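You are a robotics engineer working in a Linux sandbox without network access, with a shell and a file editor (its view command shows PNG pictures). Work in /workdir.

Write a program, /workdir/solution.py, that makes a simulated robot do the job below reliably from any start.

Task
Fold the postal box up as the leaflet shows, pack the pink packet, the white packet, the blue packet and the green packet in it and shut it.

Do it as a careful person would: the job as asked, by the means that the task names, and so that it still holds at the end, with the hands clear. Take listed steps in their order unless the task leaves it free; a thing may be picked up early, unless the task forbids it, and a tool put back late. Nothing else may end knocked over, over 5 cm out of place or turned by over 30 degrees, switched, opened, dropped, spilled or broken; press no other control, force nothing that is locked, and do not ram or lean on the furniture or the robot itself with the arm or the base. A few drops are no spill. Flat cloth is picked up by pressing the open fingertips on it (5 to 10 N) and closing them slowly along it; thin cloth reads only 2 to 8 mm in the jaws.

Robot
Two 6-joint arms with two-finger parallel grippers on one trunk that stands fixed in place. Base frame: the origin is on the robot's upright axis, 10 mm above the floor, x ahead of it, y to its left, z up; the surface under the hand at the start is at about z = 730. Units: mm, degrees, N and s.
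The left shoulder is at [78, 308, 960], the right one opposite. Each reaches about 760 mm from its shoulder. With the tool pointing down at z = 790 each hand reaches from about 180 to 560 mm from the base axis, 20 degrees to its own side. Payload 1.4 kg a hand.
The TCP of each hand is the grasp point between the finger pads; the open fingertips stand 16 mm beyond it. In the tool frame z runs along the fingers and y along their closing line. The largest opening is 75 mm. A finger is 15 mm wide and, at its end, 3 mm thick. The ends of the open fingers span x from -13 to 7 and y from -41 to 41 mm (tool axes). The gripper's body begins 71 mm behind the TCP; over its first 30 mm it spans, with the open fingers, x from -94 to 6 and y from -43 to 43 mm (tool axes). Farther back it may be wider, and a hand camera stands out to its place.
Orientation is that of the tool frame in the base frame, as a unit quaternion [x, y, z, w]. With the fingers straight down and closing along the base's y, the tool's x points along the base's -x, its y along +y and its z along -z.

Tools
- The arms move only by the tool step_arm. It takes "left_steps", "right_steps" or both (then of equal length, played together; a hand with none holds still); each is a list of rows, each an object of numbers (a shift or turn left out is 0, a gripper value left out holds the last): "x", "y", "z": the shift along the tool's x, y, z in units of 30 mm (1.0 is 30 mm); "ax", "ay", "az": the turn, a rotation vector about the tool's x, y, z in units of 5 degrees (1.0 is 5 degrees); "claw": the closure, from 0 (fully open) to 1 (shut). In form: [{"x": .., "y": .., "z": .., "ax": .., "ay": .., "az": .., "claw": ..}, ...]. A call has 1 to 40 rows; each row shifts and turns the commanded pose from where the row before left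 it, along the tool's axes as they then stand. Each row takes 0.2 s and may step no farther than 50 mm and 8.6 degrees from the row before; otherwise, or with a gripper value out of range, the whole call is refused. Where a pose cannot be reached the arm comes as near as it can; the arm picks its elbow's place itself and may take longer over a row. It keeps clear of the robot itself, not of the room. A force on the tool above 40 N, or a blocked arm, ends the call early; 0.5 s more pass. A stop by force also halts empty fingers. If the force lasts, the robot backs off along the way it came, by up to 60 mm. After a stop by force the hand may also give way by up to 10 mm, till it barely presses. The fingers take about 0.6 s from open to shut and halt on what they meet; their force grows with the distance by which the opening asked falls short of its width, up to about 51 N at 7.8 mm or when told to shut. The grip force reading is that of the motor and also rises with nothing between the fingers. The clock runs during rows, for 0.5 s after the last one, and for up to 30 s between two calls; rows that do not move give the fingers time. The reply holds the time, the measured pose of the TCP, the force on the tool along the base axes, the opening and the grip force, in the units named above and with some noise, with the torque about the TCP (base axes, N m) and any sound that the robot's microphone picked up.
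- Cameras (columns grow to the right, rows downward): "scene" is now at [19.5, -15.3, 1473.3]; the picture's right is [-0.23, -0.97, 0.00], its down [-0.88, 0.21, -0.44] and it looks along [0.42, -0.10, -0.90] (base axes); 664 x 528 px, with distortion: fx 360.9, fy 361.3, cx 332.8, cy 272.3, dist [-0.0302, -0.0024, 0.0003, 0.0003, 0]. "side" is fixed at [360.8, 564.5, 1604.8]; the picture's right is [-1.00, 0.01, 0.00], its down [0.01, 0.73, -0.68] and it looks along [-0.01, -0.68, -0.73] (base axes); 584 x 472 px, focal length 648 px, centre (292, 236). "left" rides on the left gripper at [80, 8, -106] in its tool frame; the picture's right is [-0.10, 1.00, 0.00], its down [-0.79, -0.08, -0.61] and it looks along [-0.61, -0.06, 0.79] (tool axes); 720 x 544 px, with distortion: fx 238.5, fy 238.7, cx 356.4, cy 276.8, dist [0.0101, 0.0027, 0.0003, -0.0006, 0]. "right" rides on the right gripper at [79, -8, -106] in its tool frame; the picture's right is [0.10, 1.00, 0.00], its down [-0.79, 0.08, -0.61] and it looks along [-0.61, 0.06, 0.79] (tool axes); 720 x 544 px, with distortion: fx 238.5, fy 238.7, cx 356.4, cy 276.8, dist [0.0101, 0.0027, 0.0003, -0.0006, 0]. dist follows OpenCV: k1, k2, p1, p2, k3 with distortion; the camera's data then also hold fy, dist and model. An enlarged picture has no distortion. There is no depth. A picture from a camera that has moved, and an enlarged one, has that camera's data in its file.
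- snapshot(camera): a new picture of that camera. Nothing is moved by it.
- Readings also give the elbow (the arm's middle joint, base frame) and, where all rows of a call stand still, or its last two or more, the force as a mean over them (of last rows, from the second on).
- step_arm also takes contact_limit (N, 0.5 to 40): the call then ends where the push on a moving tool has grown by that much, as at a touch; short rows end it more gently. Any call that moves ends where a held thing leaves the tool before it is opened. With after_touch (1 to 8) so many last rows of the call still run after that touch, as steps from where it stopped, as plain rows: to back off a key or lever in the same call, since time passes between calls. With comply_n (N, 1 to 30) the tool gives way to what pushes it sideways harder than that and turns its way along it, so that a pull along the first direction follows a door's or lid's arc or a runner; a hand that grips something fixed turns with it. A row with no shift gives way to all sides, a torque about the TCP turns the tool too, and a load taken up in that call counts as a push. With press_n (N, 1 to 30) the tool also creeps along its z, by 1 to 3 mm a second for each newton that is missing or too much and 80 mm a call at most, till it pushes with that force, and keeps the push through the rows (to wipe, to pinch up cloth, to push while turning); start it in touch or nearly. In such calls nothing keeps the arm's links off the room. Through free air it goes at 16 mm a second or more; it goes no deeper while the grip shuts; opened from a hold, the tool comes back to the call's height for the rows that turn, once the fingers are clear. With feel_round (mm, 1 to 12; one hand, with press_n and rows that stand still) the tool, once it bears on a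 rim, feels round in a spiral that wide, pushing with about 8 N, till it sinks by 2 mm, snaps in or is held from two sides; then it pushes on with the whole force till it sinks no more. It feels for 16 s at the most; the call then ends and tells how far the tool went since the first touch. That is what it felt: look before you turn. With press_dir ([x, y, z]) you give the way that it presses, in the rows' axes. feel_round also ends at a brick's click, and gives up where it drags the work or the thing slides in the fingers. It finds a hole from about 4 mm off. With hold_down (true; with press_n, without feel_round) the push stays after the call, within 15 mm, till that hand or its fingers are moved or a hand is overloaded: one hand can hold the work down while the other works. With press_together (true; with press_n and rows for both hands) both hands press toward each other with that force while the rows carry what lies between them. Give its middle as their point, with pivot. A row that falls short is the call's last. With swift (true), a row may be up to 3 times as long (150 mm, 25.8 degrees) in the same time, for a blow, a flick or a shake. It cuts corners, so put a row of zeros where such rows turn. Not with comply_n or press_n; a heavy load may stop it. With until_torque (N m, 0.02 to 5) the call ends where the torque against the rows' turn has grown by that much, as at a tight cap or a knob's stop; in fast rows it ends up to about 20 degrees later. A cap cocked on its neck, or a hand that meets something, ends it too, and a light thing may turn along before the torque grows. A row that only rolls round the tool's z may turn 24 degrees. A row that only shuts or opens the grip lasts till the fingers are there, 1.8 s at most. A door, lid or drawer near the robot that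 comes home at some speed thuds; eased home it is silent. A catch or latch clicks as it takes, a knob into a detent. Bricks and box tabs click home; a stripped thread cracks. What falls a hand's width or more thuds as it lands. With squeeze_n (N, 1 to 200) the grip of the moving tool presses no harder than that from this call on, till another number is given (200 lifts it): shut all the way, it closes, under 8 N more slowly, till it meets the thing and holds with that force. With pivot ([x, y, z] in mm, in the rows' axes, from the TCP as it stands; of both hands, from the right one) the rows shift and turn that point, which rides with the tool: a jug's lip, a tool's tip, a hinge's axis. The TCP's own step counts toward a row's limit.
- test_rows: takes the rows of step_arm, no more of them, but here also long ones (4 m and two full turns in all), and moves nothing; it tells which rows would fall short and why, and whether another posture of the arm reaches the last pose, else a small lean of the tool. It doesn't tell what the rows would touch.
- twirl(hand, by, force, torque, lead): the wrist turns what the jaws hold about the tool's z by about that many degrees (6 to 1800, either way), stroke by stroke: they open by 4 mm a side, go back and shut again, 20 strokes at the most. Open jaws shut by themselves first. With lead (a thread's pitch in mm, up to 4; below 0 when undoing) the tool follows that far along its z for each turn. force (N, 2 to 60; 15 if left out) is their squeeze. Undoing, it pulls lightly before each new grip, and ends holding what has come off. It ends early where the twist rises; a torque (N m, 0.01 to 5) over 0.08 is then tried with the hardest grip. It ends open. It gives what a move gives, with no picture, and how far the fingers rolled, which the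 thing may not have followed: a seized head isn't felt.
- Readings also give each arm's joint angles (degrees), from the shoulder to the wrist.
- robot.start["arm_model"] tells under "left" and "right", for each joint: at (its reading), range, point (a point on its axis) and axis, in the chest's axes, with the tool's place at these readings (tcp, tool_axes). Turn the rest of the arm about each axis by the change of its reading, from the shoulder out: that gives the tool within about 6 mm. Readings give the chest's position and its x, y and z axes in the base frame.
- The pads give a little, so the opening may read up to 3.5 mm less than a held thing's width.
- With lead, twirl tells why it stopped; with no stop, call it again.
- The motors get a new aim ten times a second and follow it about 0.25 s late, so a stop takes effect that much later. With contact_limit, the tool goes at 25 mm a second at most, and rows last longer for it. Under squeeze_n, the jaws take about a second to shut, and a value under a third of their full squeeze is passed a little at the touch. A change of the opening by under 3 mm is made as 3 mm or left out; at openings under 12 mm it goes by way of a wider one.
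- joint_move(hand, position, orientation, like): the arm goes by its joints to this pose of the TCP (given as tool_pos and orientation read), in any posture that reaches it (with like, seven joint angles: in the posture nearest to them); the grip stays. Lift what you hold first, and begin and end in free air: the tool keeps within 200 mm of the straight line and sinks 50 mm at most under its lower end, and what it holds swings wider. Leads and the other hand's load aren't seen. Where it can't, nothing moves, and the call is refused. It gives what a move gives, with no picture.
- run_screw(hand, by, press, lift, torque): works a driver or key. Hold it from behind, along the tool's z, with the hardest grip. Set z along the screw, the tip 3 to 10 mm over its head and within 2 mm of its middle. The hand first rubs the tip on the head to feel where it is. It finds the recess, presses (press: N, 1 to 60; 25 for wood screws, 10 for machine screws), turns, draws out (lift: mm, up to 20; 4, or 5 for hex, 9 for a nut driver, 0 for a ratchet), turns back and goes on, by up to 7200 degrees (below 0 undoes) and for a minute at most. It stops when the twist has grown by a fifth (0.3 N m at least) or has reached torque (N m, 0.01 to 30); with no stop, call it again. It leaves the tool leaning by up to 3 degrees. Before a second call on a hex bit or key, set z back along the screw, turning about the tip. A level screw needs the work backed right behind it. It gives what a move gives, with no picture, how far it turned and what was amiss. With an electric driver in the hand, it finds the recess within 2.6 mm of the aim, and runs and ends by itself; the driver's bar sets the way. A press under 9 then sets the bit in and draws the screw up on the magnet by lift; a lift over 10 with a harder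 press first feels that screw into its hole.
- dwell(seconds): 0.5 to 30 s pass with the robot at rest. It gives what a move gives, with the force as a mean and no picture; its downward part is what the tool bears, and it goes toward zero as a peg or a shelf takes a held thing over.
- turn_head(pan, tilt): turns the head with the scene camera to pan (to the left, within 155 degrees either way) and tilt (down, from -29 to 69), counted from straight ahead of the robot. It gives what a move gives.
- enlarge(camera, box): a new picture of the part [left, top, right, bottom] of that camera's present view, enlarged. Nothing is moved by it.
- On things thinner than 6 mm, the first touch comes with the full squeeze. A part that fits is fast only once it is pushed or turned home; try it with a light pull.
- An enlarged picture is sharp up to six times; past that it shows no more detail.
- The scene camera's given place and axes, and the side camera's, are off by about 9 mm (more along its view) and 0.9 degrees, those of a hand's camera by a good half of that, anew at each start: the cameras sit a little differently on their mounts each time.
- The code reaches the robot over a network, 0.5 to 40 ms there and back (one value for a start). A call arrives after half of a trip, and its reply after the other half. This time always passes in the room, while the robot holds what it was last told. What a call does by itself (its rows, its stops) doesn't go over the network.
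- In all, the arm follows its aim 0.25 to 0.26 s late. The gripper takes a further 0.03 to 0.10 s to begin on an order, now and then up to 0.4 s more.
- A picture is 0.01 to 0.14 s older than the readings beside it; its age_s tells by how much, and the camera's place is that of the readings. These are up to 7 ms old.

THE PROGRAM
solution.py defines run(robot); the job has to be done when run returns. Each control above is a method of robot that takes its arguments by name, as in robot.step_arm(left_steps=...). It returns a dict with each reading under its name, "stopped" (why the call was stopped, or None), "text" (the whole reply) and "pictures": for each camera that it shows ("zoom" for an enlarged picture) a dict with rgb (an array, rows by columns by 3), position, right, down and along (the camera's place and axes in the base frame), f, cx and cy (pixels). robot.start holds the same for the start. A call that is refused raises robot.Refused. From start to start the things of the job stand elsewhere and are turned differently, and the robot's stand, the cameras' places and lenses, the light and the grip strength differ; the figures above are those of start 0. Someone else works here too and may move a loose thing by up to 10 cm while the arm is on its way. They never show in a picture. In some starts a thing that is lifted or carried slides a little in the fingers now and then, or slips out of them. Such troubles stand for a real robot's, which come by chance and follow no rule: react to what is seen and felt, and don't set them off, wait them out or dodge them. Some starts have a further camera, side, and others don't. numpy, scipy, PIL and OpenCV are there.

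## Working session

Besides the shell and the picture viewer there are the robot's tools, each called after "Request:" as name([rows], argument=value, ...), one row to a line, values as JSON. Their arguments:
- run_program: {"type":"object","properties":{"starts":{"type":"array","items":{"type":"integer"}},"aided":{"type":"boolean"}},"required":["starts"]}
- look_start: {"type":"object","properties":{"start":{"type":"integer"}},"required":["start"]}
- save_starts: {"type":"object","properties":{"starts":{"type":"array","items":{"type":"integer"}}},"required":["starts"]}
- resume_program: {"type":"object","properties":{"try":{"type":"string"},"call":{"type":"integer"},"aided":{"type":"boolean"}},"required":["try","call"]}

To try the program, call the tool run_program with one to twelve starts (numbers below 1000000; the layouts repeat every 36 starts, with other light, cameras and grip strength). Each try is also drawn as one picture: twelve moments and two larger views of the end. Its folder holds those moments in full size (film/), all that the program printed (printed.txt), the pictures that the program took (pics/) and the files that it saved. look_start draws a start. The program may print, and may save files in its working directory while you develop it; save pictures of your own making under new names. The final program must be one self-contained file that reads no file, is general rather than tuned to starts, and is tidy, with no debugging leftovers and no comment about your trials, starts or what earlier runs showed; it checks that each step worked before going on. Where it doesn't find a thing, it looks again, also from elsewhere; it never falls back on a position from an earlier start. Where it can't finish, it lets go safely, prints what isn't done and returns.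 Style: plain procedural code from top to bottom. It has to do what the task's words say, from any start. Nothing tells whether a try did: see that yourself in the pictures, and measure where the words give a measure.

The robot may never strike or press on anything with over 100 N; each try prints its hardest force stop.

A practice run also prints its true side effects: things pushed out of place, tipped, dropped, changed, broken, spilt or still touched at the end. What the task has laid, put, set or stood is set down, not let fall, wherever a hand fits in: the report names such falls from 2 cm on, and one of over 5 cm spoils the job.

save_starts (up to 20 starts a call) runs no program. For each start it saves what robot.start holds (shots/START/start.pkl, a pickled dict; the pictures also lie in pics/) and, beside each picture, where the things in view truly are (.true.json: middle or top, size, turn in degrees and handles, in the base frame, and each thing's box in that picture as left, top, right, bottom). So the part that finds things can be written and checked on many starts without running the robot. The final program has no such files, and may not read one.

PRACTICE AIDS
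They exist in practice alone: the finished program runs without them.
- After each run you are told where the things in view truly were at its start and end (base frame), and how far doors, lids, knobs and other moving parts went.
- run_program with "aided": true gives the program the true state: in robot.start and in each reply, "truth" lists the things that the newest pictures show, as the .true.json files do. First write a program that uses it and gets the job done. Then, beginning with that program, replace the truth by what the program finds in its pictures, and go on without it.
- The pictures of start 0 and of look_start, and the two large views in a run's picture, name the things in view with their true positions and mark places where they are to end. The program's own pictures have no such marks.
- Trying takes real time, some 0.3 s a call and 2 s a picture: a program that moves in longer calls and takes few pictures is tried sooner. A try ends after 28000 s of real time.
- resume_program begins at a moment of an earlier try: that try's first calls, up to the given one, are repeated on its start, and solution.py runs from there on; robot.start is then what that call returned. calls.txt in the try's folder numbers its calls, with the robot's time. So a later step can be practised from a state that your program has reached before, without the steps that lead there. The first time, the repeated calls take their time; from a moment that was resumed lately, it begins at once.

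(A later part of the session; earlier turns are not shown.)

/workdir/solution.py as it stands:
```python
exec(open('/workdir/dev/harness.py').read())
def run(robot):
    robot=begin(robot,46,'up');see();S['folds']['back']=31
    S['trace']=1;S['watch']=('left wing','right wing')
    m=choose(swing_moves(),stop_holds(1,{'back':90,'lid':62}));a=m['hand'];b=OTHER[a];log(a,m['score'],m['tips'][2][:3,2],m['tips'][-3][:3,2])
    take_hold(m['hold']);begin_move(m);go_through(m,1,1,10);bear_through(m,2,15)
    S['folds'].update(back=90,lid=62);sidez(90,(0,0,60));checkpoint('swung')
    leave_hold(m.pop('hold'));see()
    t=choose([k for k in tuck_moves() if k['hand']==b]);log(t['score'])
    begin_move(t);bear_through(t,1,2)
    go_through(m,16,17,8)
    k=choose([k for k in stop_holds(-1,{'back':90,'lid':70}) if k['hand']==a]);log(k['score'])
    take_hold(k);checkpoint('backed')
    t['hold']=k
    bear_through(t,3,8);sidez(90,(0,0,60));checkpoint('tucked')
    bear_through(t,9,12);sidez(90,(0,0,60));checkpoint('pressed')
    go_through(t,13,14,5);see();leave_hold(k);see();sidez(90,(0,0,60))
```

View /workdir/dev/a.png

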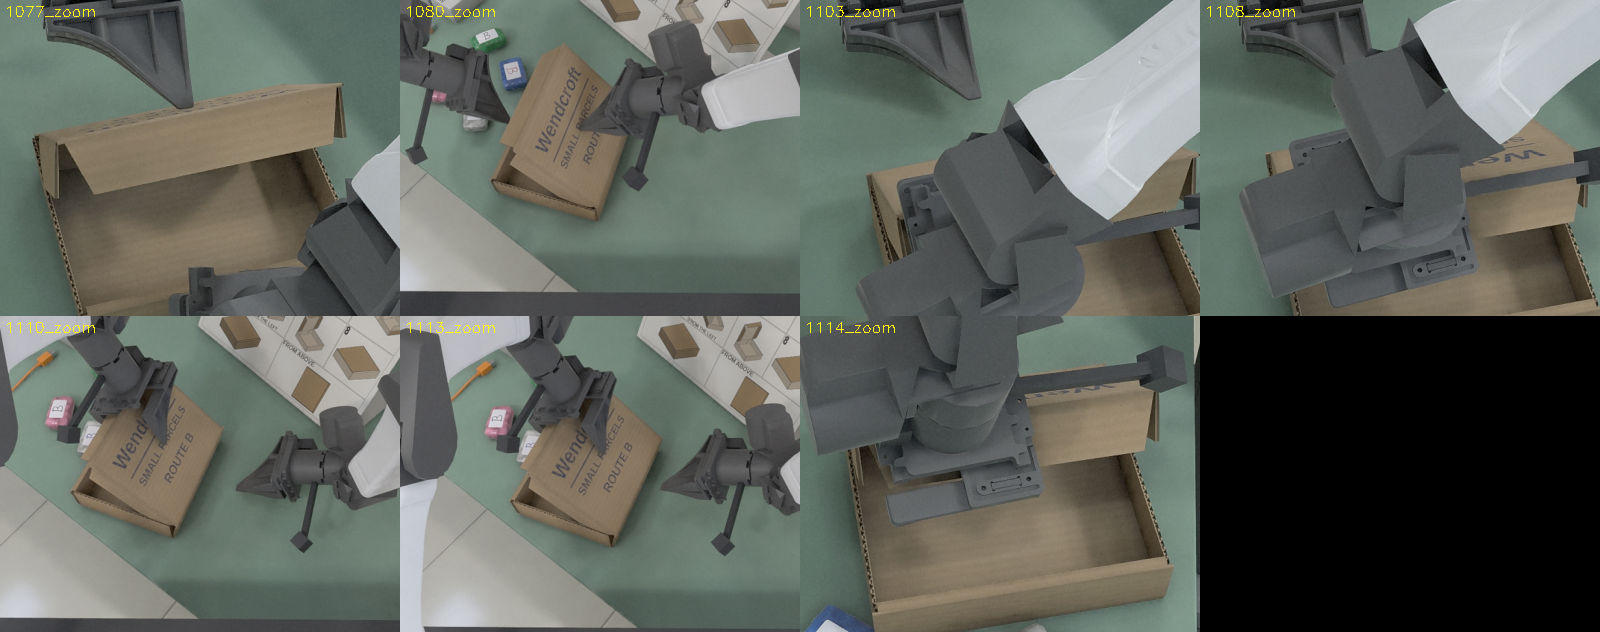

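```bash
cd /workdir; wc -l src/*.py dev/harness.py solution.py; cat src/a_geometry.py src/b_box.py src/d_move.py
```

```text
  176 src/a_geometry.py
   85 src/b_box.py
  102 src/c_camera.py
  106 src/d_move.py
  236 src/e_room.py
  409 src/h_fold.py
  119 dev/harness.py
   17 solution.py
 1250 total
import re
from itertools import product

import cv2
import numpy as np
from scipy.optimize import least_squares
from scipy.spatial.distance import cdist
from scipy.spatial.transform import Rotation

inv = np.linalg.inv
norm = np.linalg.norm
EYE = np.eye(4)

# What the program knows at present: readings, calibration, the box and its surroundings.
S = {}


class GiveUp(Exception):
    """A step cannot be done."""


# ---------------------------------------------------------------- rigid transforms

def turn(axis, degrees):
    """4x4 turn(s) about coordinate axis 0, 1 or 2."""
    a = np.radians(degrees)
    m = np.zeros(np.shape(a) + (4, 4)) + EYE
    i, j = (axis + 1) % 3, (axis + 2) % 3
    m[..., i, i] = m[..., j, j] = np.cos(a)
    m[..., j, i] = np.sin(a)
    m[..., i, j] = -np.sin(a)
    return m


def shift(*xyz):
    """4x4 shift(s), from three numbers or an array of vectors."""
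    v = np.asarray(xyz if len(xyz) == 3 else xyz[0], float)
    m = np.zeros(v.shape[:-1] + (4, 4)) + EYE
    m[..., :3, 3] = v
    return m


def motion(x):
    """4x4 from a shift and a rotation vector in degrees."""
    m = shift(x[:3])
    m[:3, :3] = cv2.Rodrigues(np.radians(np.asarray(x[3:6], float)))[0]
    return m


def unmotion(m):
    return np.r_[m[:3, 3], np.degrees(Rotation.from_matrix(m[:3, :3]).as_rotvec())]


def carry(m, points):
    return np.asarray(points, float) @ m[:3, :3].T + m[:3, 3]


def unit(v):
    v = np.asarray(v, float)
    return v / (norm(v, axis=-1, keepdims=True) + 1e-9)


def flat_pose(x, y, yaw):
    return shift(x, y, 0) @ turn(2, yaw)


def flat_numbers(m):
    return np.array([m[0, 3], m[1, 3], np.degrees(np.arctan2(m[1, 0], m[0, 0]))])


def between(a, b, step, turn_step=6.0):
    """Poses along the straight line from a (left out) to b."""
    spin = unmotion(inv(a) @ b)[3:]
    way = b[:3, 3] - a[:3, 3]
    n = int(max(norm(way) / step, norm(spin) / turn_step)) + 1
    return [shift(way * k / n) @ a @ motion(np.r_[0, 0, 0, spin * k / n]) for k in range(1, n + 1)]


# ---------------------------------------------------------------- the arms

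SIDE = {"left": 1, "right": -1}
OTHER = {"left": "right", "right": "left"}
JOINT_LOW = np.array([-148, -88, 2, -88, 2, -118.0])
JOINT_HIGH = np.array([173, 118, 175, 88, 178, 118.0])
TOOL = shift(166.3, 0, -44) @ turn(1, 90)
TIP = shift(0, 0, 14)


def arm_frames(hand, q):
    """Frames of the six links and of the TCP, counted from the arm's foot."""
    s = SIDE[hand]
    q = np.asarray(q, float)
    frames = [turn(2, -s * q[..., 0])]
    for link in (shift(20, 0, 0) @ turn(1, q[..., 1]),
                 shift(0, 0, 264) @ turn(1, q[..., 2] - 90),
                 shift(245, 0, 60) @ turn(1, q[..., 3]),
                 shift(74, 0, 0) @ turn(2, s * (q[..., 4] - 90)),
                 turn(0, -s * q[..., 5]), TOOL):
        frames.append(frames[-1] @ link)
    return frames


def arm_joints(hand, tcp):
    """Joint angles for TCP pose(s) counted from the arm's foot; NaN where out of reach."""
    s = SIDE[hand]
    wrist = tcp @ inv(TOOL)
    x, y, z = np.moveaxis(wrist[..., :3, 3], -1, 0)
    swing = np.degrees(np.arctan2(y, x))
    m = turn(2, -swing) @ wrist
    yaw = np.arcsin(np.clip(m[..., 1, 0], -1, 1))
    pitch = np.arctan2(-m[..., 2, 0], m[..., 0, 0])
    roll = np.arctan2(-m[..., 1, 2], m[..., 1, 1])
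    out = np.hypot(x, y) - 20 - 74 * np.cos(pitch)
    up = z + 74 * np.sin(pitch)
    fore = np.hypot(245, 60)
    c = (out ** 2 + up ** 2 - 264 ** 2 - fore ** 2) / (2 * 264 * fore)
    bend = np.arccos(np.where(np.abs(c) < 1, c, np.nan))
    shoulder = np.degrees(np.arctan2(out, up) - np.arctan2(fore * np.sin(bend), 264 + fore * c))
    elbow = np.degrees(bend + np.arctan2(60, 245))
    return np.stack([-s * swing, shoulder, elbow, np.degrees(pitch) - shoulder - elbow + 90,
                     90 + s * np.degrees(yaw), -s * np.degrees(roll)], -1)


def foot(hand):
    return shift(60, 300 * SIDE[hand], 960)


def weight_torques(hand, q):
    """Rough torque (N m) of the arm's own weight on each joint."""
    f = arm_frames(hand, q)
    masses = [(1, 1.3, (0, 0, 132)), (2, 1.0, (122, 0, 30)), (3, 0.45, (74, 0, 0)),
              (4, 0.35, (10, 0, 0)), (5, 0.6, (75, 0, -10))]
    torques = np.zeros(np.shape(q))
    for link, mass, centre in masses:
        at = f[link] @ np.r_[centre, 1]
        for j in range(1, min(link, 4) + 1):
            axis = f[j][..., :3, 1] if j < 4 else SIDE[hand] * f[j][..., :3, 2]
            lever = at[..., :3] - f[j][..., :3, 3]
            torques[..., j] += 0.00981 * mass * (axis[..., 1] * lever[..., 0] - axis[..., 0] * lever[..., 1])
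    return torques


# An arm's calibration: its foot (6), joint offsets (6), sag per N m (6), camera mount (6).
CAL_MEAN = np.r_[np.zeros(12), 0, 0.05, 0.04, 0.35, 0.9, 0, np.zeros(6)]
CAL_SPREAD = np.r_[12, 12, 15, 1, 1, 1.5, 0.01, 1, 1, 2.5, 2.5, 3,
                   0.001, 0.02, 0.03, 0.2, 0.5, 0.001, 3, 3, 6, 0.4, 0.4, 0.4]


def true_foot(hand, cal):
    return shift(0, 0, -S["table_z"]) @ foot(hand) @ motion(cal[:6])


def true_frames(hand, q, cal=None):
    """Link and TCP frames in the table frame, for joint readings q."""
    cal = S["cal"][hand] if cal is None else cal
    base = true_foot(hand, cal)
    return [base @ f for f in arm_frames(hand, q + cal[6:12] + cal[12:18] * weight_torques(hand, q))]


def tip_pose(hand, q=None):
    """Pose of the point midway between the fingertips, in the table frame."""
    return true_frames(hand, S["q"][hand] if q is None else q)[-1] @ TIP


def tip_joints(hand, tip):
    """Joint readings at which the fingertips truly have the given pose(s)."""
    cal = S["cal"][hand]
    q = arm_joints(hand, inv(true_foot(hand, cal)) @ np.asarray(tip) @ inv(TIP)) - cal[6:12]
    return q - cal[12:18] * weight_torques(hand, q)


def joint_room(q):
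    """Degrees left to the nearest joint limit (a stretched elbow counts as one)."""
    low = JOINT_LOW + [0, 0, 20, 0, 15, 0]
    high = JOINT_HIGH - [0, 0, 0, 0, 15, 0]
    return np.nan_to_num(np.minimum(q - low, high - q), nan=-99).min(-1)
# ---------------------------------------------------------------- the box

# Box frame: origin under the middle of the floor, x to the front wall, y to the right side, z up.
CARD = 3.0
PACKETS = {"pink": (70, 44, 26), "white": (72, 42, 19), "blue": (66, 46, 21), "green": (68, 42, 28)}


def mirrored(half):
    return half + [(x, -y) for x, y in half[::-1]]


def list_panels():
    """name: (parent, point on the crease, way from the crease outward, outline in the flat blank)."""
    panels = {
        "floor": (None, None, None, mirrored([(91.6, 106.5), (-91.6, 106.5)])),
        "front": ("floor", (91.6, 0), (1, 0), mirrored([(139.6, 108), (91.6, 108)])),
        "top": ("front", (139.6, 0), (1, 0), mirrored([(146.4, 103.6), (139.6, 104)])),
        "inner": ("top", (146.4, 0), (1, 0), mirrored([(192.6, 41.5), (195.5, 43), (195.5, 75), (192.6, 76.5),
                                                       (192.6, 100.8), (146.4, 103.6)])),
        "back": ("floor", (-91.6, 0), (-1, 0), mirrored([(-91.6, 106.5), (-139.6, 106.5)])),
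        "lid": ("back", (-139.6, 0), (-1, 0), mirrored([(-139.6, 102.5), (-312.5, 102.5)])),
        "flap": ("lid", (-312.5, 0), (-1, 0), mirrored([(-312.5, 97.4), (-352.3, 85.4)])),
    }
    for s, name in ((1, "right "), (-1, "left ")):
        for part, parent, crease, way, outline in (
                ("side", "floor", (0, 106.5), (0, 1),
                 [(88.2, 106.5), (88.2, 154.5), (-88.2, 154.5), (-88.2, 106.5)]),
                ("front ear", name + "side", (88.2, 131), (1, 0),
                 [(88.2, 110), (148.2, 110), (148.2, 142.5), (128.4, 152.5), (88.2, 152.5)]),
                ("back ear", name + "side", (-88.2, 131), (-1, 0),
                 [(-88.2, 152.5), (-123.4, 152.5), (-143.5, 142.5), (-143.5, 110), (-88.2, 110)]),
                ("wing", "lid", (-226, 102.1), (0, 1),
                 [(-145, 102.5), (-146.8, 109.3), (-155.7, 121.3), (-170.7, 132.2), (-189.5, 142),
                  (-290.3, 142), (-305.8, 102.5)])):
            panels[name + part] = (parent, (crease[0], s * crease[1]), (way[0], s * way[1]),
                                   [(x, s * y) for x, y in outline][::s])
    return panels


PANELS = list_panels()
# A crease's frame in the flat blank: x along it, y out across its panel, z toward the box's inside.
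CREASES = {name: shift(*at, CARD / 2) @ turn(2, np.degrees(np.arctan2(way[1], way[0])) - 90)
           for name, (parent, at, way, _) in PANELS.items() if parent}


def crease_turn(name, degrees):
    return CREASES[name] @ turn(0, degrees) @ inv(CREASES[name])


def panel_poses(box, folds):
    """For each panel, the transform from the flat blank to where the panel now is."""
    poses = {"floor": box}
    for name, (parent, _, _, _) in PANELS.items():
        if parent:
            poses[name] = poses[parent] @ crease_turn(name, folds.get(name, 0.0))
    return poses


def crease_frame(name, folds=None):
    """The crease's frame in the box frame, turned with its panel."""
    return panel_poses(EYE, {**S["folds"], **(folds or {})})[name] @ CREASES[name]


def in_blank(point):
    return any(cv2.pointPolygonTest(np.float32(p[3]), (float(point[0]), float(point[1])), False) >= 0
               for p in PANELS.values())


def list_rim():
    """Points along the flat blank's outer rim, with their outward normals."""
    points, normals = [], []
    for _, _, _, outline in PANELS.values():
        corners = np.array(outline, float)
        for a, b in zip(corners, np.roll(corners, -1, 0)):
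            length, way = norm(b - a), unit(b - a)
            out = np.array([way[1], -way[0]])
            for t in np.linspace(3, length - 3, int(length / 4)) if length > 9 else []:
                p = a + way * t
                if not any(in_blank(p + out * d) for d in (1, 4, 8)):
                    points.append([*p, CARD])
                    normals.append([*out, 0])
    return np.array(points), np.array(normals)


RIM, RIM_OUT = list_rim()
# ---------------------------------------------------------------- moving

def read_tcp(reply, hand):
    m = shift(reply[hand + "_tool_pos"])
    m[:3, :3] = Rotation.from_quat(reply[hand + "_orientation"]).as_matrix()
    return m


def take_readings(reply):
    """Note joint angles (sharpened by the finer position reading) and openings."""
    S["reply"] = reply
    for hand in SIDE:
        q = np.delete(reply[hand + "_joint angles"], 2)
        places = (foot(hand) @ arm_frames(hand, q + np.vstack([np.zeros(6), 0.01 * np.eye(6)]))[-1])[:, :3, 3]
        slope = (places[1:] - places[0]).T / 0.01
        miss = reply[hand + "_tool_pos"] - places[0]
        S["q"][hand] = q + slope.T @ np.linalg.solve(slope @ slope.T + 2 * np.eye(3), miss)
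        S["width"][hand] = reply[hand + "_width"]


def step_row(a, b):
    x = unmotion(inv(a) @ b) / [30, 30, 30, 5, 5, 5]
    return dict(zip(("x", "y", "z", "ax", "ay", "az"), map(float, x)))


def play(hand, path, jaws=None, carrying=False, **options):
    """Send a hand along a list of joint aims, one row each. False if it was stopped on the way."""
    poses = [S["aim"][hand]]
    for tcp in foot(hand) @ arm_frames(hand, path)[-1]:
        poses += between(poses[-1], tcp, 45, 8)
    grips = [{}] * len(poses)
    if jaws is not None:
        widths = np.interp(np.linspace(0, 1, len(poses)), np.linspace(0, 1, np.size(jaws)), np.ravel(jaws))
        grips = [{"claw": float(np.clip(1 - width / 75, 0, 1))} for width in widths]
    todo = list(zip(poses, grips))[1:]
    resumed = 0
    while todo:
        todo[:1] = [(pose, todo[0][1]) for pose in between(S["aim"][hand], todo[0][0], 46, 8.2)]
        part = todo[:40]
        starts = [S["aim"][hand]] + [pose for pose, _ in part]
        rows = [{**step_row(start, pose), **grip} for start, (pose, grip) in zip(starts, part)]
        reply = S["robot"].step_arm(**{hand + "_steps": rows}, **options)
        take_readings(reply)
        if not reply["stopped"] and "out of reach" not in reply["text"]:
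            S["aim"][hand], todo = part[-1][0], todo[40:]
            continue
        log("STOPPED", reply["stopped"])
        S["aim"] = {arm: read_tcp(reply, arm) for arm in SIDE}
        S["unsure"] = set(SIDE)
        # Card that stops touching both fingers also ends a call; that is no reason to give up.
        left_at = re.search(r"row (\d+).*left the tool", reply["stopped"] or "")
        resumed += 1
        if carrying or not left_at or resumed > 4:
            return False
        todo = todo[min(int(left_at.group(1)), len(part)) - 1:]
    return True


def aimed_joints(hand):
    return arm_joints(hand, inv(foot(hand)) @ S["aim"][hand])


def aimed_tip(hand):
    return tip_pose(hand, aimed_joints(hand))


# The joints are springs with friction: N m per degree, and degrees that each trails its aim.
STIFFNESS = np.array([1.4, 1.4, 1.4, 0.175, 0.175, 0.175])
TRAIL = np.array([0.25, 0.8, 0.7, 0.45, 0.5, 0.45])
MOST_LEAD = np.array([4, 4, 4, 12, 12, 4])


def force_lead(hand, q, force, spot=(0, 0, 0)):
    """How far the aims must lead joint angles q for the hand to push with force at that spot of it."""
    tips = tip_pose(hand, q[:, None] + np.vstack([np.zeros(6), 0.01 * np.eye(6)]))
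    places = tips[..., :3, 3] + (tips[..., :3, :3] * np.reshape(spot, (-1, 1, 1, 3))).sum(-1)
    levers = (places[:, 1:] - places[:, :1]) / np.radians(0.01) / 1000
    return (levers * np.reshape(force, (-1, 1, 3))).sum(-1) / STIFFNESS


def follow(hand, path, force=(0, 0, 0), spot=(0, 0, 0), lead=0.0, **options):
    """Take the joints along path, making up for friction, with the fingertips pushing with force."""
    path = np.asarray(path)
    change = np.diff(np.vstack([S["want"][hand], path]), axis=0)
    change[0] = path[0] - S["q"][hand]
    aims = path + TRAIL * np.tanh(change / 0.08) + force_lead(hand, path, force, spot) + lead
    S["want"][hand] = path[-1]
    done = play(hand, np.clip(aims, JOINT_LOW + 0.5, JOINT_HIGH - 0.5), **options)
    if not done:
        S["want"][hand] = S["q"][hand]
    return done


def slide(hand, tips, step=10.0, force=(0, 0, 0), **options):
    """Take the fingertips in straight lines through the given poses, step mm a row."""
    poses = [tip_pose(hand, S["want"][hand])]
    for tip in np.reshape(tips, (-1, 4, 4)):
        poses += between(poses[-1], tip, step, min(6.0, step))
    path = tip_joints(hand, poses[1:])
    path = path[np.isfinite(path).all(1)]
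    return len(path) > 0 and follow(hand, path, force, **options)


def set_jaws(hand, width, **options):
    row = {"claw": float(np.clip(1 - width / 75, 0, 1))}
    take_readings(S["robot"].step_arm(**{hand + "_steps": [row, {}]}, **options))
```

```bash
cd /workdir; cat src/e_room.py
```

```text
# ---------------------------------------------------------------- room to move

# The robot as balls: (link, x, y, z, radius) for the arm, (x, y, z, radius) from the fingertips for the hand.
ARM_BALLS = [(1, 0, 0, 20, 50), (1, 0, 0, 105, 45), (1, 0, 0, 185, 45), (1, 0, 0, 264, 58), (2, 50, 0, 55, 52),
             (2, 115, 0, 60, 40), (2, 180, 0, 60, 38), (2, 245, 0, 60, 46), (3, 37, 0, 25, 40),
             (3, 74, 0, 60, 42), (3, 74, 0, 0, 38)]
PALM_BALLS = np.array([(-44, 0, -150, 31), (-44, 0, -122, 31), (-83, 0, -118, 18),
                       (10, 0, -138, 14), (45, 0, -138, 16), (87, 0, -136, 26)]
                      + [(x, y, -95, 19) for x in (-80, -44, -7) for y in (-30, 0, 30)], float)
BODY = len(ARM_BALLS) + len(PALM_BALLS)


def list_finger_balls():
    balls = []
    for depth in (1, 7, 14, 22, 31, 41, 52, 64, 76):
        radius = np.interp(depth, (0, 28, 70), (1, 3, 12))
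        back = np.interp(depth, (0, 48, 60, 68), (-5, -48, -65, -92)) + radius
        for x in np.linspace(7 - radius, back, int((7 - radius - back) / (7 + radius)) + 2):
            balls += [(x, radius, -depth, radius), (x, -radius, -depth, radius)]
    return np.array(balls)


FINGER_BALLS = list_finger_balls()
OUTER_BALLS = np.r_[3:BODY, BODY + np.flatnonzero(np.isin(FINGER_BALLS[:, 2], (-1, -41, -76)))]
PARKED = np.array([-45, 10, 80, 80, 90, 0.0])


def placed(pose, balls):
    centres = balls[..., :3] @ np.swapaxes(pose[..., :3, :3], -1, -2) + pose[..., None, :3, 3]
    return np.concatenate([centres, np.broadcast_to(balls[..., 3:], centres.shape[:-1] + (1,))], -1)


def finger_balls(width):
    return FINGER_BALLS + np.sign(FINGER_BALLS) * [0, 0.5, 0, 0] * np.asarray(width, float)[..., None, None]


def robot_balls(hand, q, width):
    """All balls of one arm, in the table frame: the first BODY of them are not fingers."""
    frames = true_frames(hand, q)
    tip = frames[-1] @ TIP
    return np.concatenate([placed(frames[ball[0]], np.array([ball[1:]], float)) for ball in ARM_BALLS]
                          + [placed(tip, PALM_BALLS), placed(tip, finger_balls(width))], -2)


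def block_gaps(balls, pose, half):
    """Distance of each ball from a block with that middle pose and those half sizes."""
    beyond = np.abs((balls[..., :3] - pose[..., None, :3, 3]) @ pose[..., :3, :3]) - half
    outside = np.maximum(beyond, 0)
    return np.sqrt((outside * outside).sum(-1)) + np.minimum(beyond.max(-1), 0) - balls[..., 3]


def ball_gaps(balls, others):
    """Distance of each ball from the nearest of the others."""
    others = others.reshape(-1, 4)
    gaps = cdist(balls.reshape(-1, 4)[:, :3], others[:, :3]) - others[:, 3]
    return gaps.min(1).reshape(balls.shape[:-1]) - balls[..., 3]


def trunk_blocks():
    """The robot's shoulder plate and the mast of its head."""
    return [(shift(40, 0, 830 - S["table_z"]), (120, 430, 30)), (shift(-30, 0, 1200 - S["table_z"]), (50, 40, 350))]


def panel_blocks(box, folds):
    blocks = {}
    for name, pose in panel_poses(box, folds).items():
        outline = np.array(PANELS[name][3])
        low, high = outline.min(0), outline.max(0)
        blocks[name] = (pose @ shift(*(low + high) / 2, CARD / 2), np.r_[(high - low) / 2, CARD / 2])
    return blocks


def work_blocks(box=None, folds=None):
    """The box's panels and the packets, as they are or as they would be."""
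    blocks = panel_blocks(S["box"] if box is None else box, {**S["folds"], **(folds or {})})
    for name, pose in S["packets"].items():
        blocks[name] = (pose @ shift(0, 0, PACKETS[name][2] / 2), np.array(PACKETS[name]) / 2)
    return blocks


def spare_room(balls, blocks, touch=()):
    """Millimetres to spare for each pose of an arm. Its fingers may meet what touch names."""
    near = balls[..., 4:, :]
    own = norm(balls[..., 11:, None, :3] - balls[..., None, :3, :3], axis=-1).min(-1) - balls[..., 11:, 3] - 55
    spare = [own.min(-1)] + [block_gaps(near, *block).min(-1) - 8 for block in trunk_blocks() + S["obstacles"]]
    gaps = {name: block_gaps(near, *block) for name, block in blocks.items()}
    gaps["table"] = near[..., 2] - near[..., 3]
    for name, gap in gaps.items():
        spare.append(1.5 * gap[..., :BODY - 4].min(-1) - 3)
        if name not in touch:
            spare.append(3 * gap[..., BODY - 4:].min(-1) - 3)
    return np.min(spare, axis=0)


def joint_line(a, b, step):
    return np.linspace(a, b, int(np.abs((b - a) * [1, 1, 1, 0.7, 0.6, 0.6]).max() / step) + 2)


def find_way(hand, goal):
    """Joint waypoints that take an arm to goal through free air, or None."""
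    blocks, other = work_blocks(), OTHER[hand]
    others = robot_balls(other, np.array([S["q"][other], aimed_joints(other)]), S["width"][other])

    def spare(path):
        balls = robot_balls(hand, path, S["width"][hand])
        return np.minimum(spare_room(balls, blocks), ball_gaps(balls, others).min(-1) - 15)

    def free(a, b):
        path = joint_line(a, b, 1.5)
        from_ends = np.abs(path[:, None] - ends).max(-1)
        return (spare(path) > np.minimum((at_ends - 2 + 0.7 * from_ends).min(-1), 18)).all()

    ends = np.array([S["q"][hand], goal])
    at_ends = spare(ends)
    if free(*ends):
        return [goal]
    rng = np.random.default_rng(0)
    trees = [[ends[0]]], [[ends[1]]]
    for k in range(400):
        grown, facing = trees[k % 2], trees[1 - k % 2]
        branch = grown[rng.integers(len(grown))]
        q = branch[-1] + rng.uniform(0.3, 1.5) * rng.normal([0, -10, -6, 8, 0, 0], [8, 6, 8, 12, 8, 12])
        if joint_room(q) > 2 and q[1] > -35 and free(branch[-1], q):
            grown.append(branch + [q])
            for rest in sorted(facing, key=lambda way: norm(way[-1] - q))[:2] + facing[-1:]:
                if free(q, rest[-1]):
                    return (grown[-1] + rest[::-1])[::1 - 2 * (k % 2)][1:]
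    return None


def travel(hand, goal):
    """Take an arm to joint angles goal through free air."""
    for _ in range(3):
        way = find_way(hand, goal)
        if way is None:
            break
        way = [S["q"][hand]] + way
        if follow(hand, np.vstack([joint_line(a, b, 5)[1:] for a, b in zip(way, way[1:])])):
            return
    raise GiveUp(f"the {hand} arm finds no free way")


def park(*hands):
    for hand in hands:
        if np.abs(S["want"][hand] - PARKED).max() > 1:
            travel(hand, PARKED)
        if hand in S["unsure"]:
            # A stop leaves the commanded pose only roughly known; a joint move sets it anew.
            S["aim"][hand] = aim = foot(hand) @ arm_frames(hand, PARKED)[-1]
            take_readings(S["robot"].joint_move(hand=hand, position=aim[:3, 3].tolist(), like=np.insert(PARKED, 2, 0).tolist(),
                                                orientation=Rotation.from_matrix(aim[:3, :3]).as_quat().tolist()))
            S["unsure"].remove(hand)


# A move is a dict: hand, tips (fingertip poses in the box frame, the first in free air), widths,
# forces (box frame), touch, cost, and the folds or box poses that it brings about on the way.

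def make_move(hand, tips, widths, touch, cost, forces=(0, 0, 0), **more):
    return dict(hand=hand, tips=np.array(tips), widths=np.broadcast_to(widths, len(tips)), touch=touch, cost=cost,
                forces=np.broadcast_to(forces, (len(tips), 3)), **more)


def within_reach(moves):
    """The moves that the joints allow, the most promising first."""
    found = []
    for hand in SIDE:
        own = [move for move in moves if move["hand"] == hand]
        if own:
            paths = tip_joints(hand, S["box"] @ np.concatenate([move["tips"] for move in own]))
            for move, path in zip(own, np.split(paths, np.cumsum([len(move["tips"]) for move in own]))):
                room = joint_room(path).min()
                if room > 2 and np.abs(np.diff(path, axis=0)).max() < 100:
                    found.append({**move, "path": path, "score": min(2 * room, 30) - move["cost"]})
    return sorted(found, key=lambda move: -move["score"])


def measure_room(move):
    """Note in move the room that it takes, and give the millimetres that it has to spare."""
    hand, path = move["hand"], move["path"]
    aims = path + force_lead(hand, path, move["forces"] @ S["box"][:3, :3].T)
    balls, aimed = robot_balls(hand, path, move["widths"]), robot_balls(hand, aims, move["widths"])
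    move["balls"] = np.concatenate([balls, aimed[np.abs(aims - path).max(1) > 1]])[:, OUTER_BALLS]
    blocks = work_blocks(S["box"] @ move.get("boxes", np.eye(4)), move.get("folds"))
    return min(spare_room(balls, blocks, move["touch"]).min(), 30,
               block_gaps(aimed[:, 4:], *trunk_blocks()[0]).min() - 8,
               10 * np.minimum(aims - JOINT_LOW - [0, 0, 15, 0, 5, 0], JOINT_HIGH - [0, 0, 0, 0, 5, 0] - aims).min())


def choose(moves, holds=None):
    """The best move, with the best of the holds for the other hand under "hold". None if nothing fits."""
    best, best_score = None, -np.inf
    holds_of = {}
    for move in within_reach(moves)[:400]:
        if move["score"] + 30 <= best_score + 3:
            break
        spare, other = measure_room(move), OTHER[move["hand"]]
        if spare <= 0 or move["score"] + spare <= best_score:
            continue
        if holds is None:
            best, best_score = move, move["score"] + spare
            continue
        if other not in holds_of:
            rated = [(measure_room(hold), hold) for hold in within_reach([h for h in holds if h["hand"] == other])]
            holds_of[other] = [pair for pair in rated if pair[0] > 0]
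        for hold_spare, hold in holds_of[other]:
            score = move["score"] + hold["score"] - 30
            if score + min(spare, hold_spare) > best_score:
                both = min(spare, hold_spare, ball_gaps(hold["balls"][1:], move["balls"]).min() - 15)
                if both > 0 and score + both > best_score:
                    best, best_score = {**move, "hold": hold}, score + both
    return best and {**best, "score": best_score}


def begin_move(move):
    """Bring the hand, with the right opening, to the move's first pose."""
    hand = move["hand"]
    if abs(S["width"][hand] - move["widths"][0]) > 2:
        set_jaws(hand, move["widths"][0])
    goal = tip_joints(hand, S["box"] @ move["tips"][0])
    travel(hand, goal if joint_room(goal) > -3 else move["path"][0])


def go_through(move, first, last, step=4.0, **options):
    """Play the move's poses first to last, with its forces, step mm a row."""
    tips, forces, widths = [], [], []
    for i in range(first, last + 1):
        part = between(move["tips"][max(i - 1, 0)], move["tips"][i], step, min(step, 6))
        tips += part
        forces += list(np.linspace(move["forces"][max(i - 1, 0)], move["forces"][i], len(part) + 1)[1:])
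        widths += list(np.linspace(move["widths"][max(i - 1, 0)], move["widths"][i], len(part) + 1)[1:])
    path = tip_joints(move["hand"], S["box"] @ np.array(tips))
    if not np.isfinite(path).all():
        return False
    options.setdefault("jaws", widths)
    return follow(move["hand"], path, np.array(forces) @ S["box"][:3, :3].T,
                  np.outer(widths, (0, move.get("finger", 0) / 2, 0)), **options)
```

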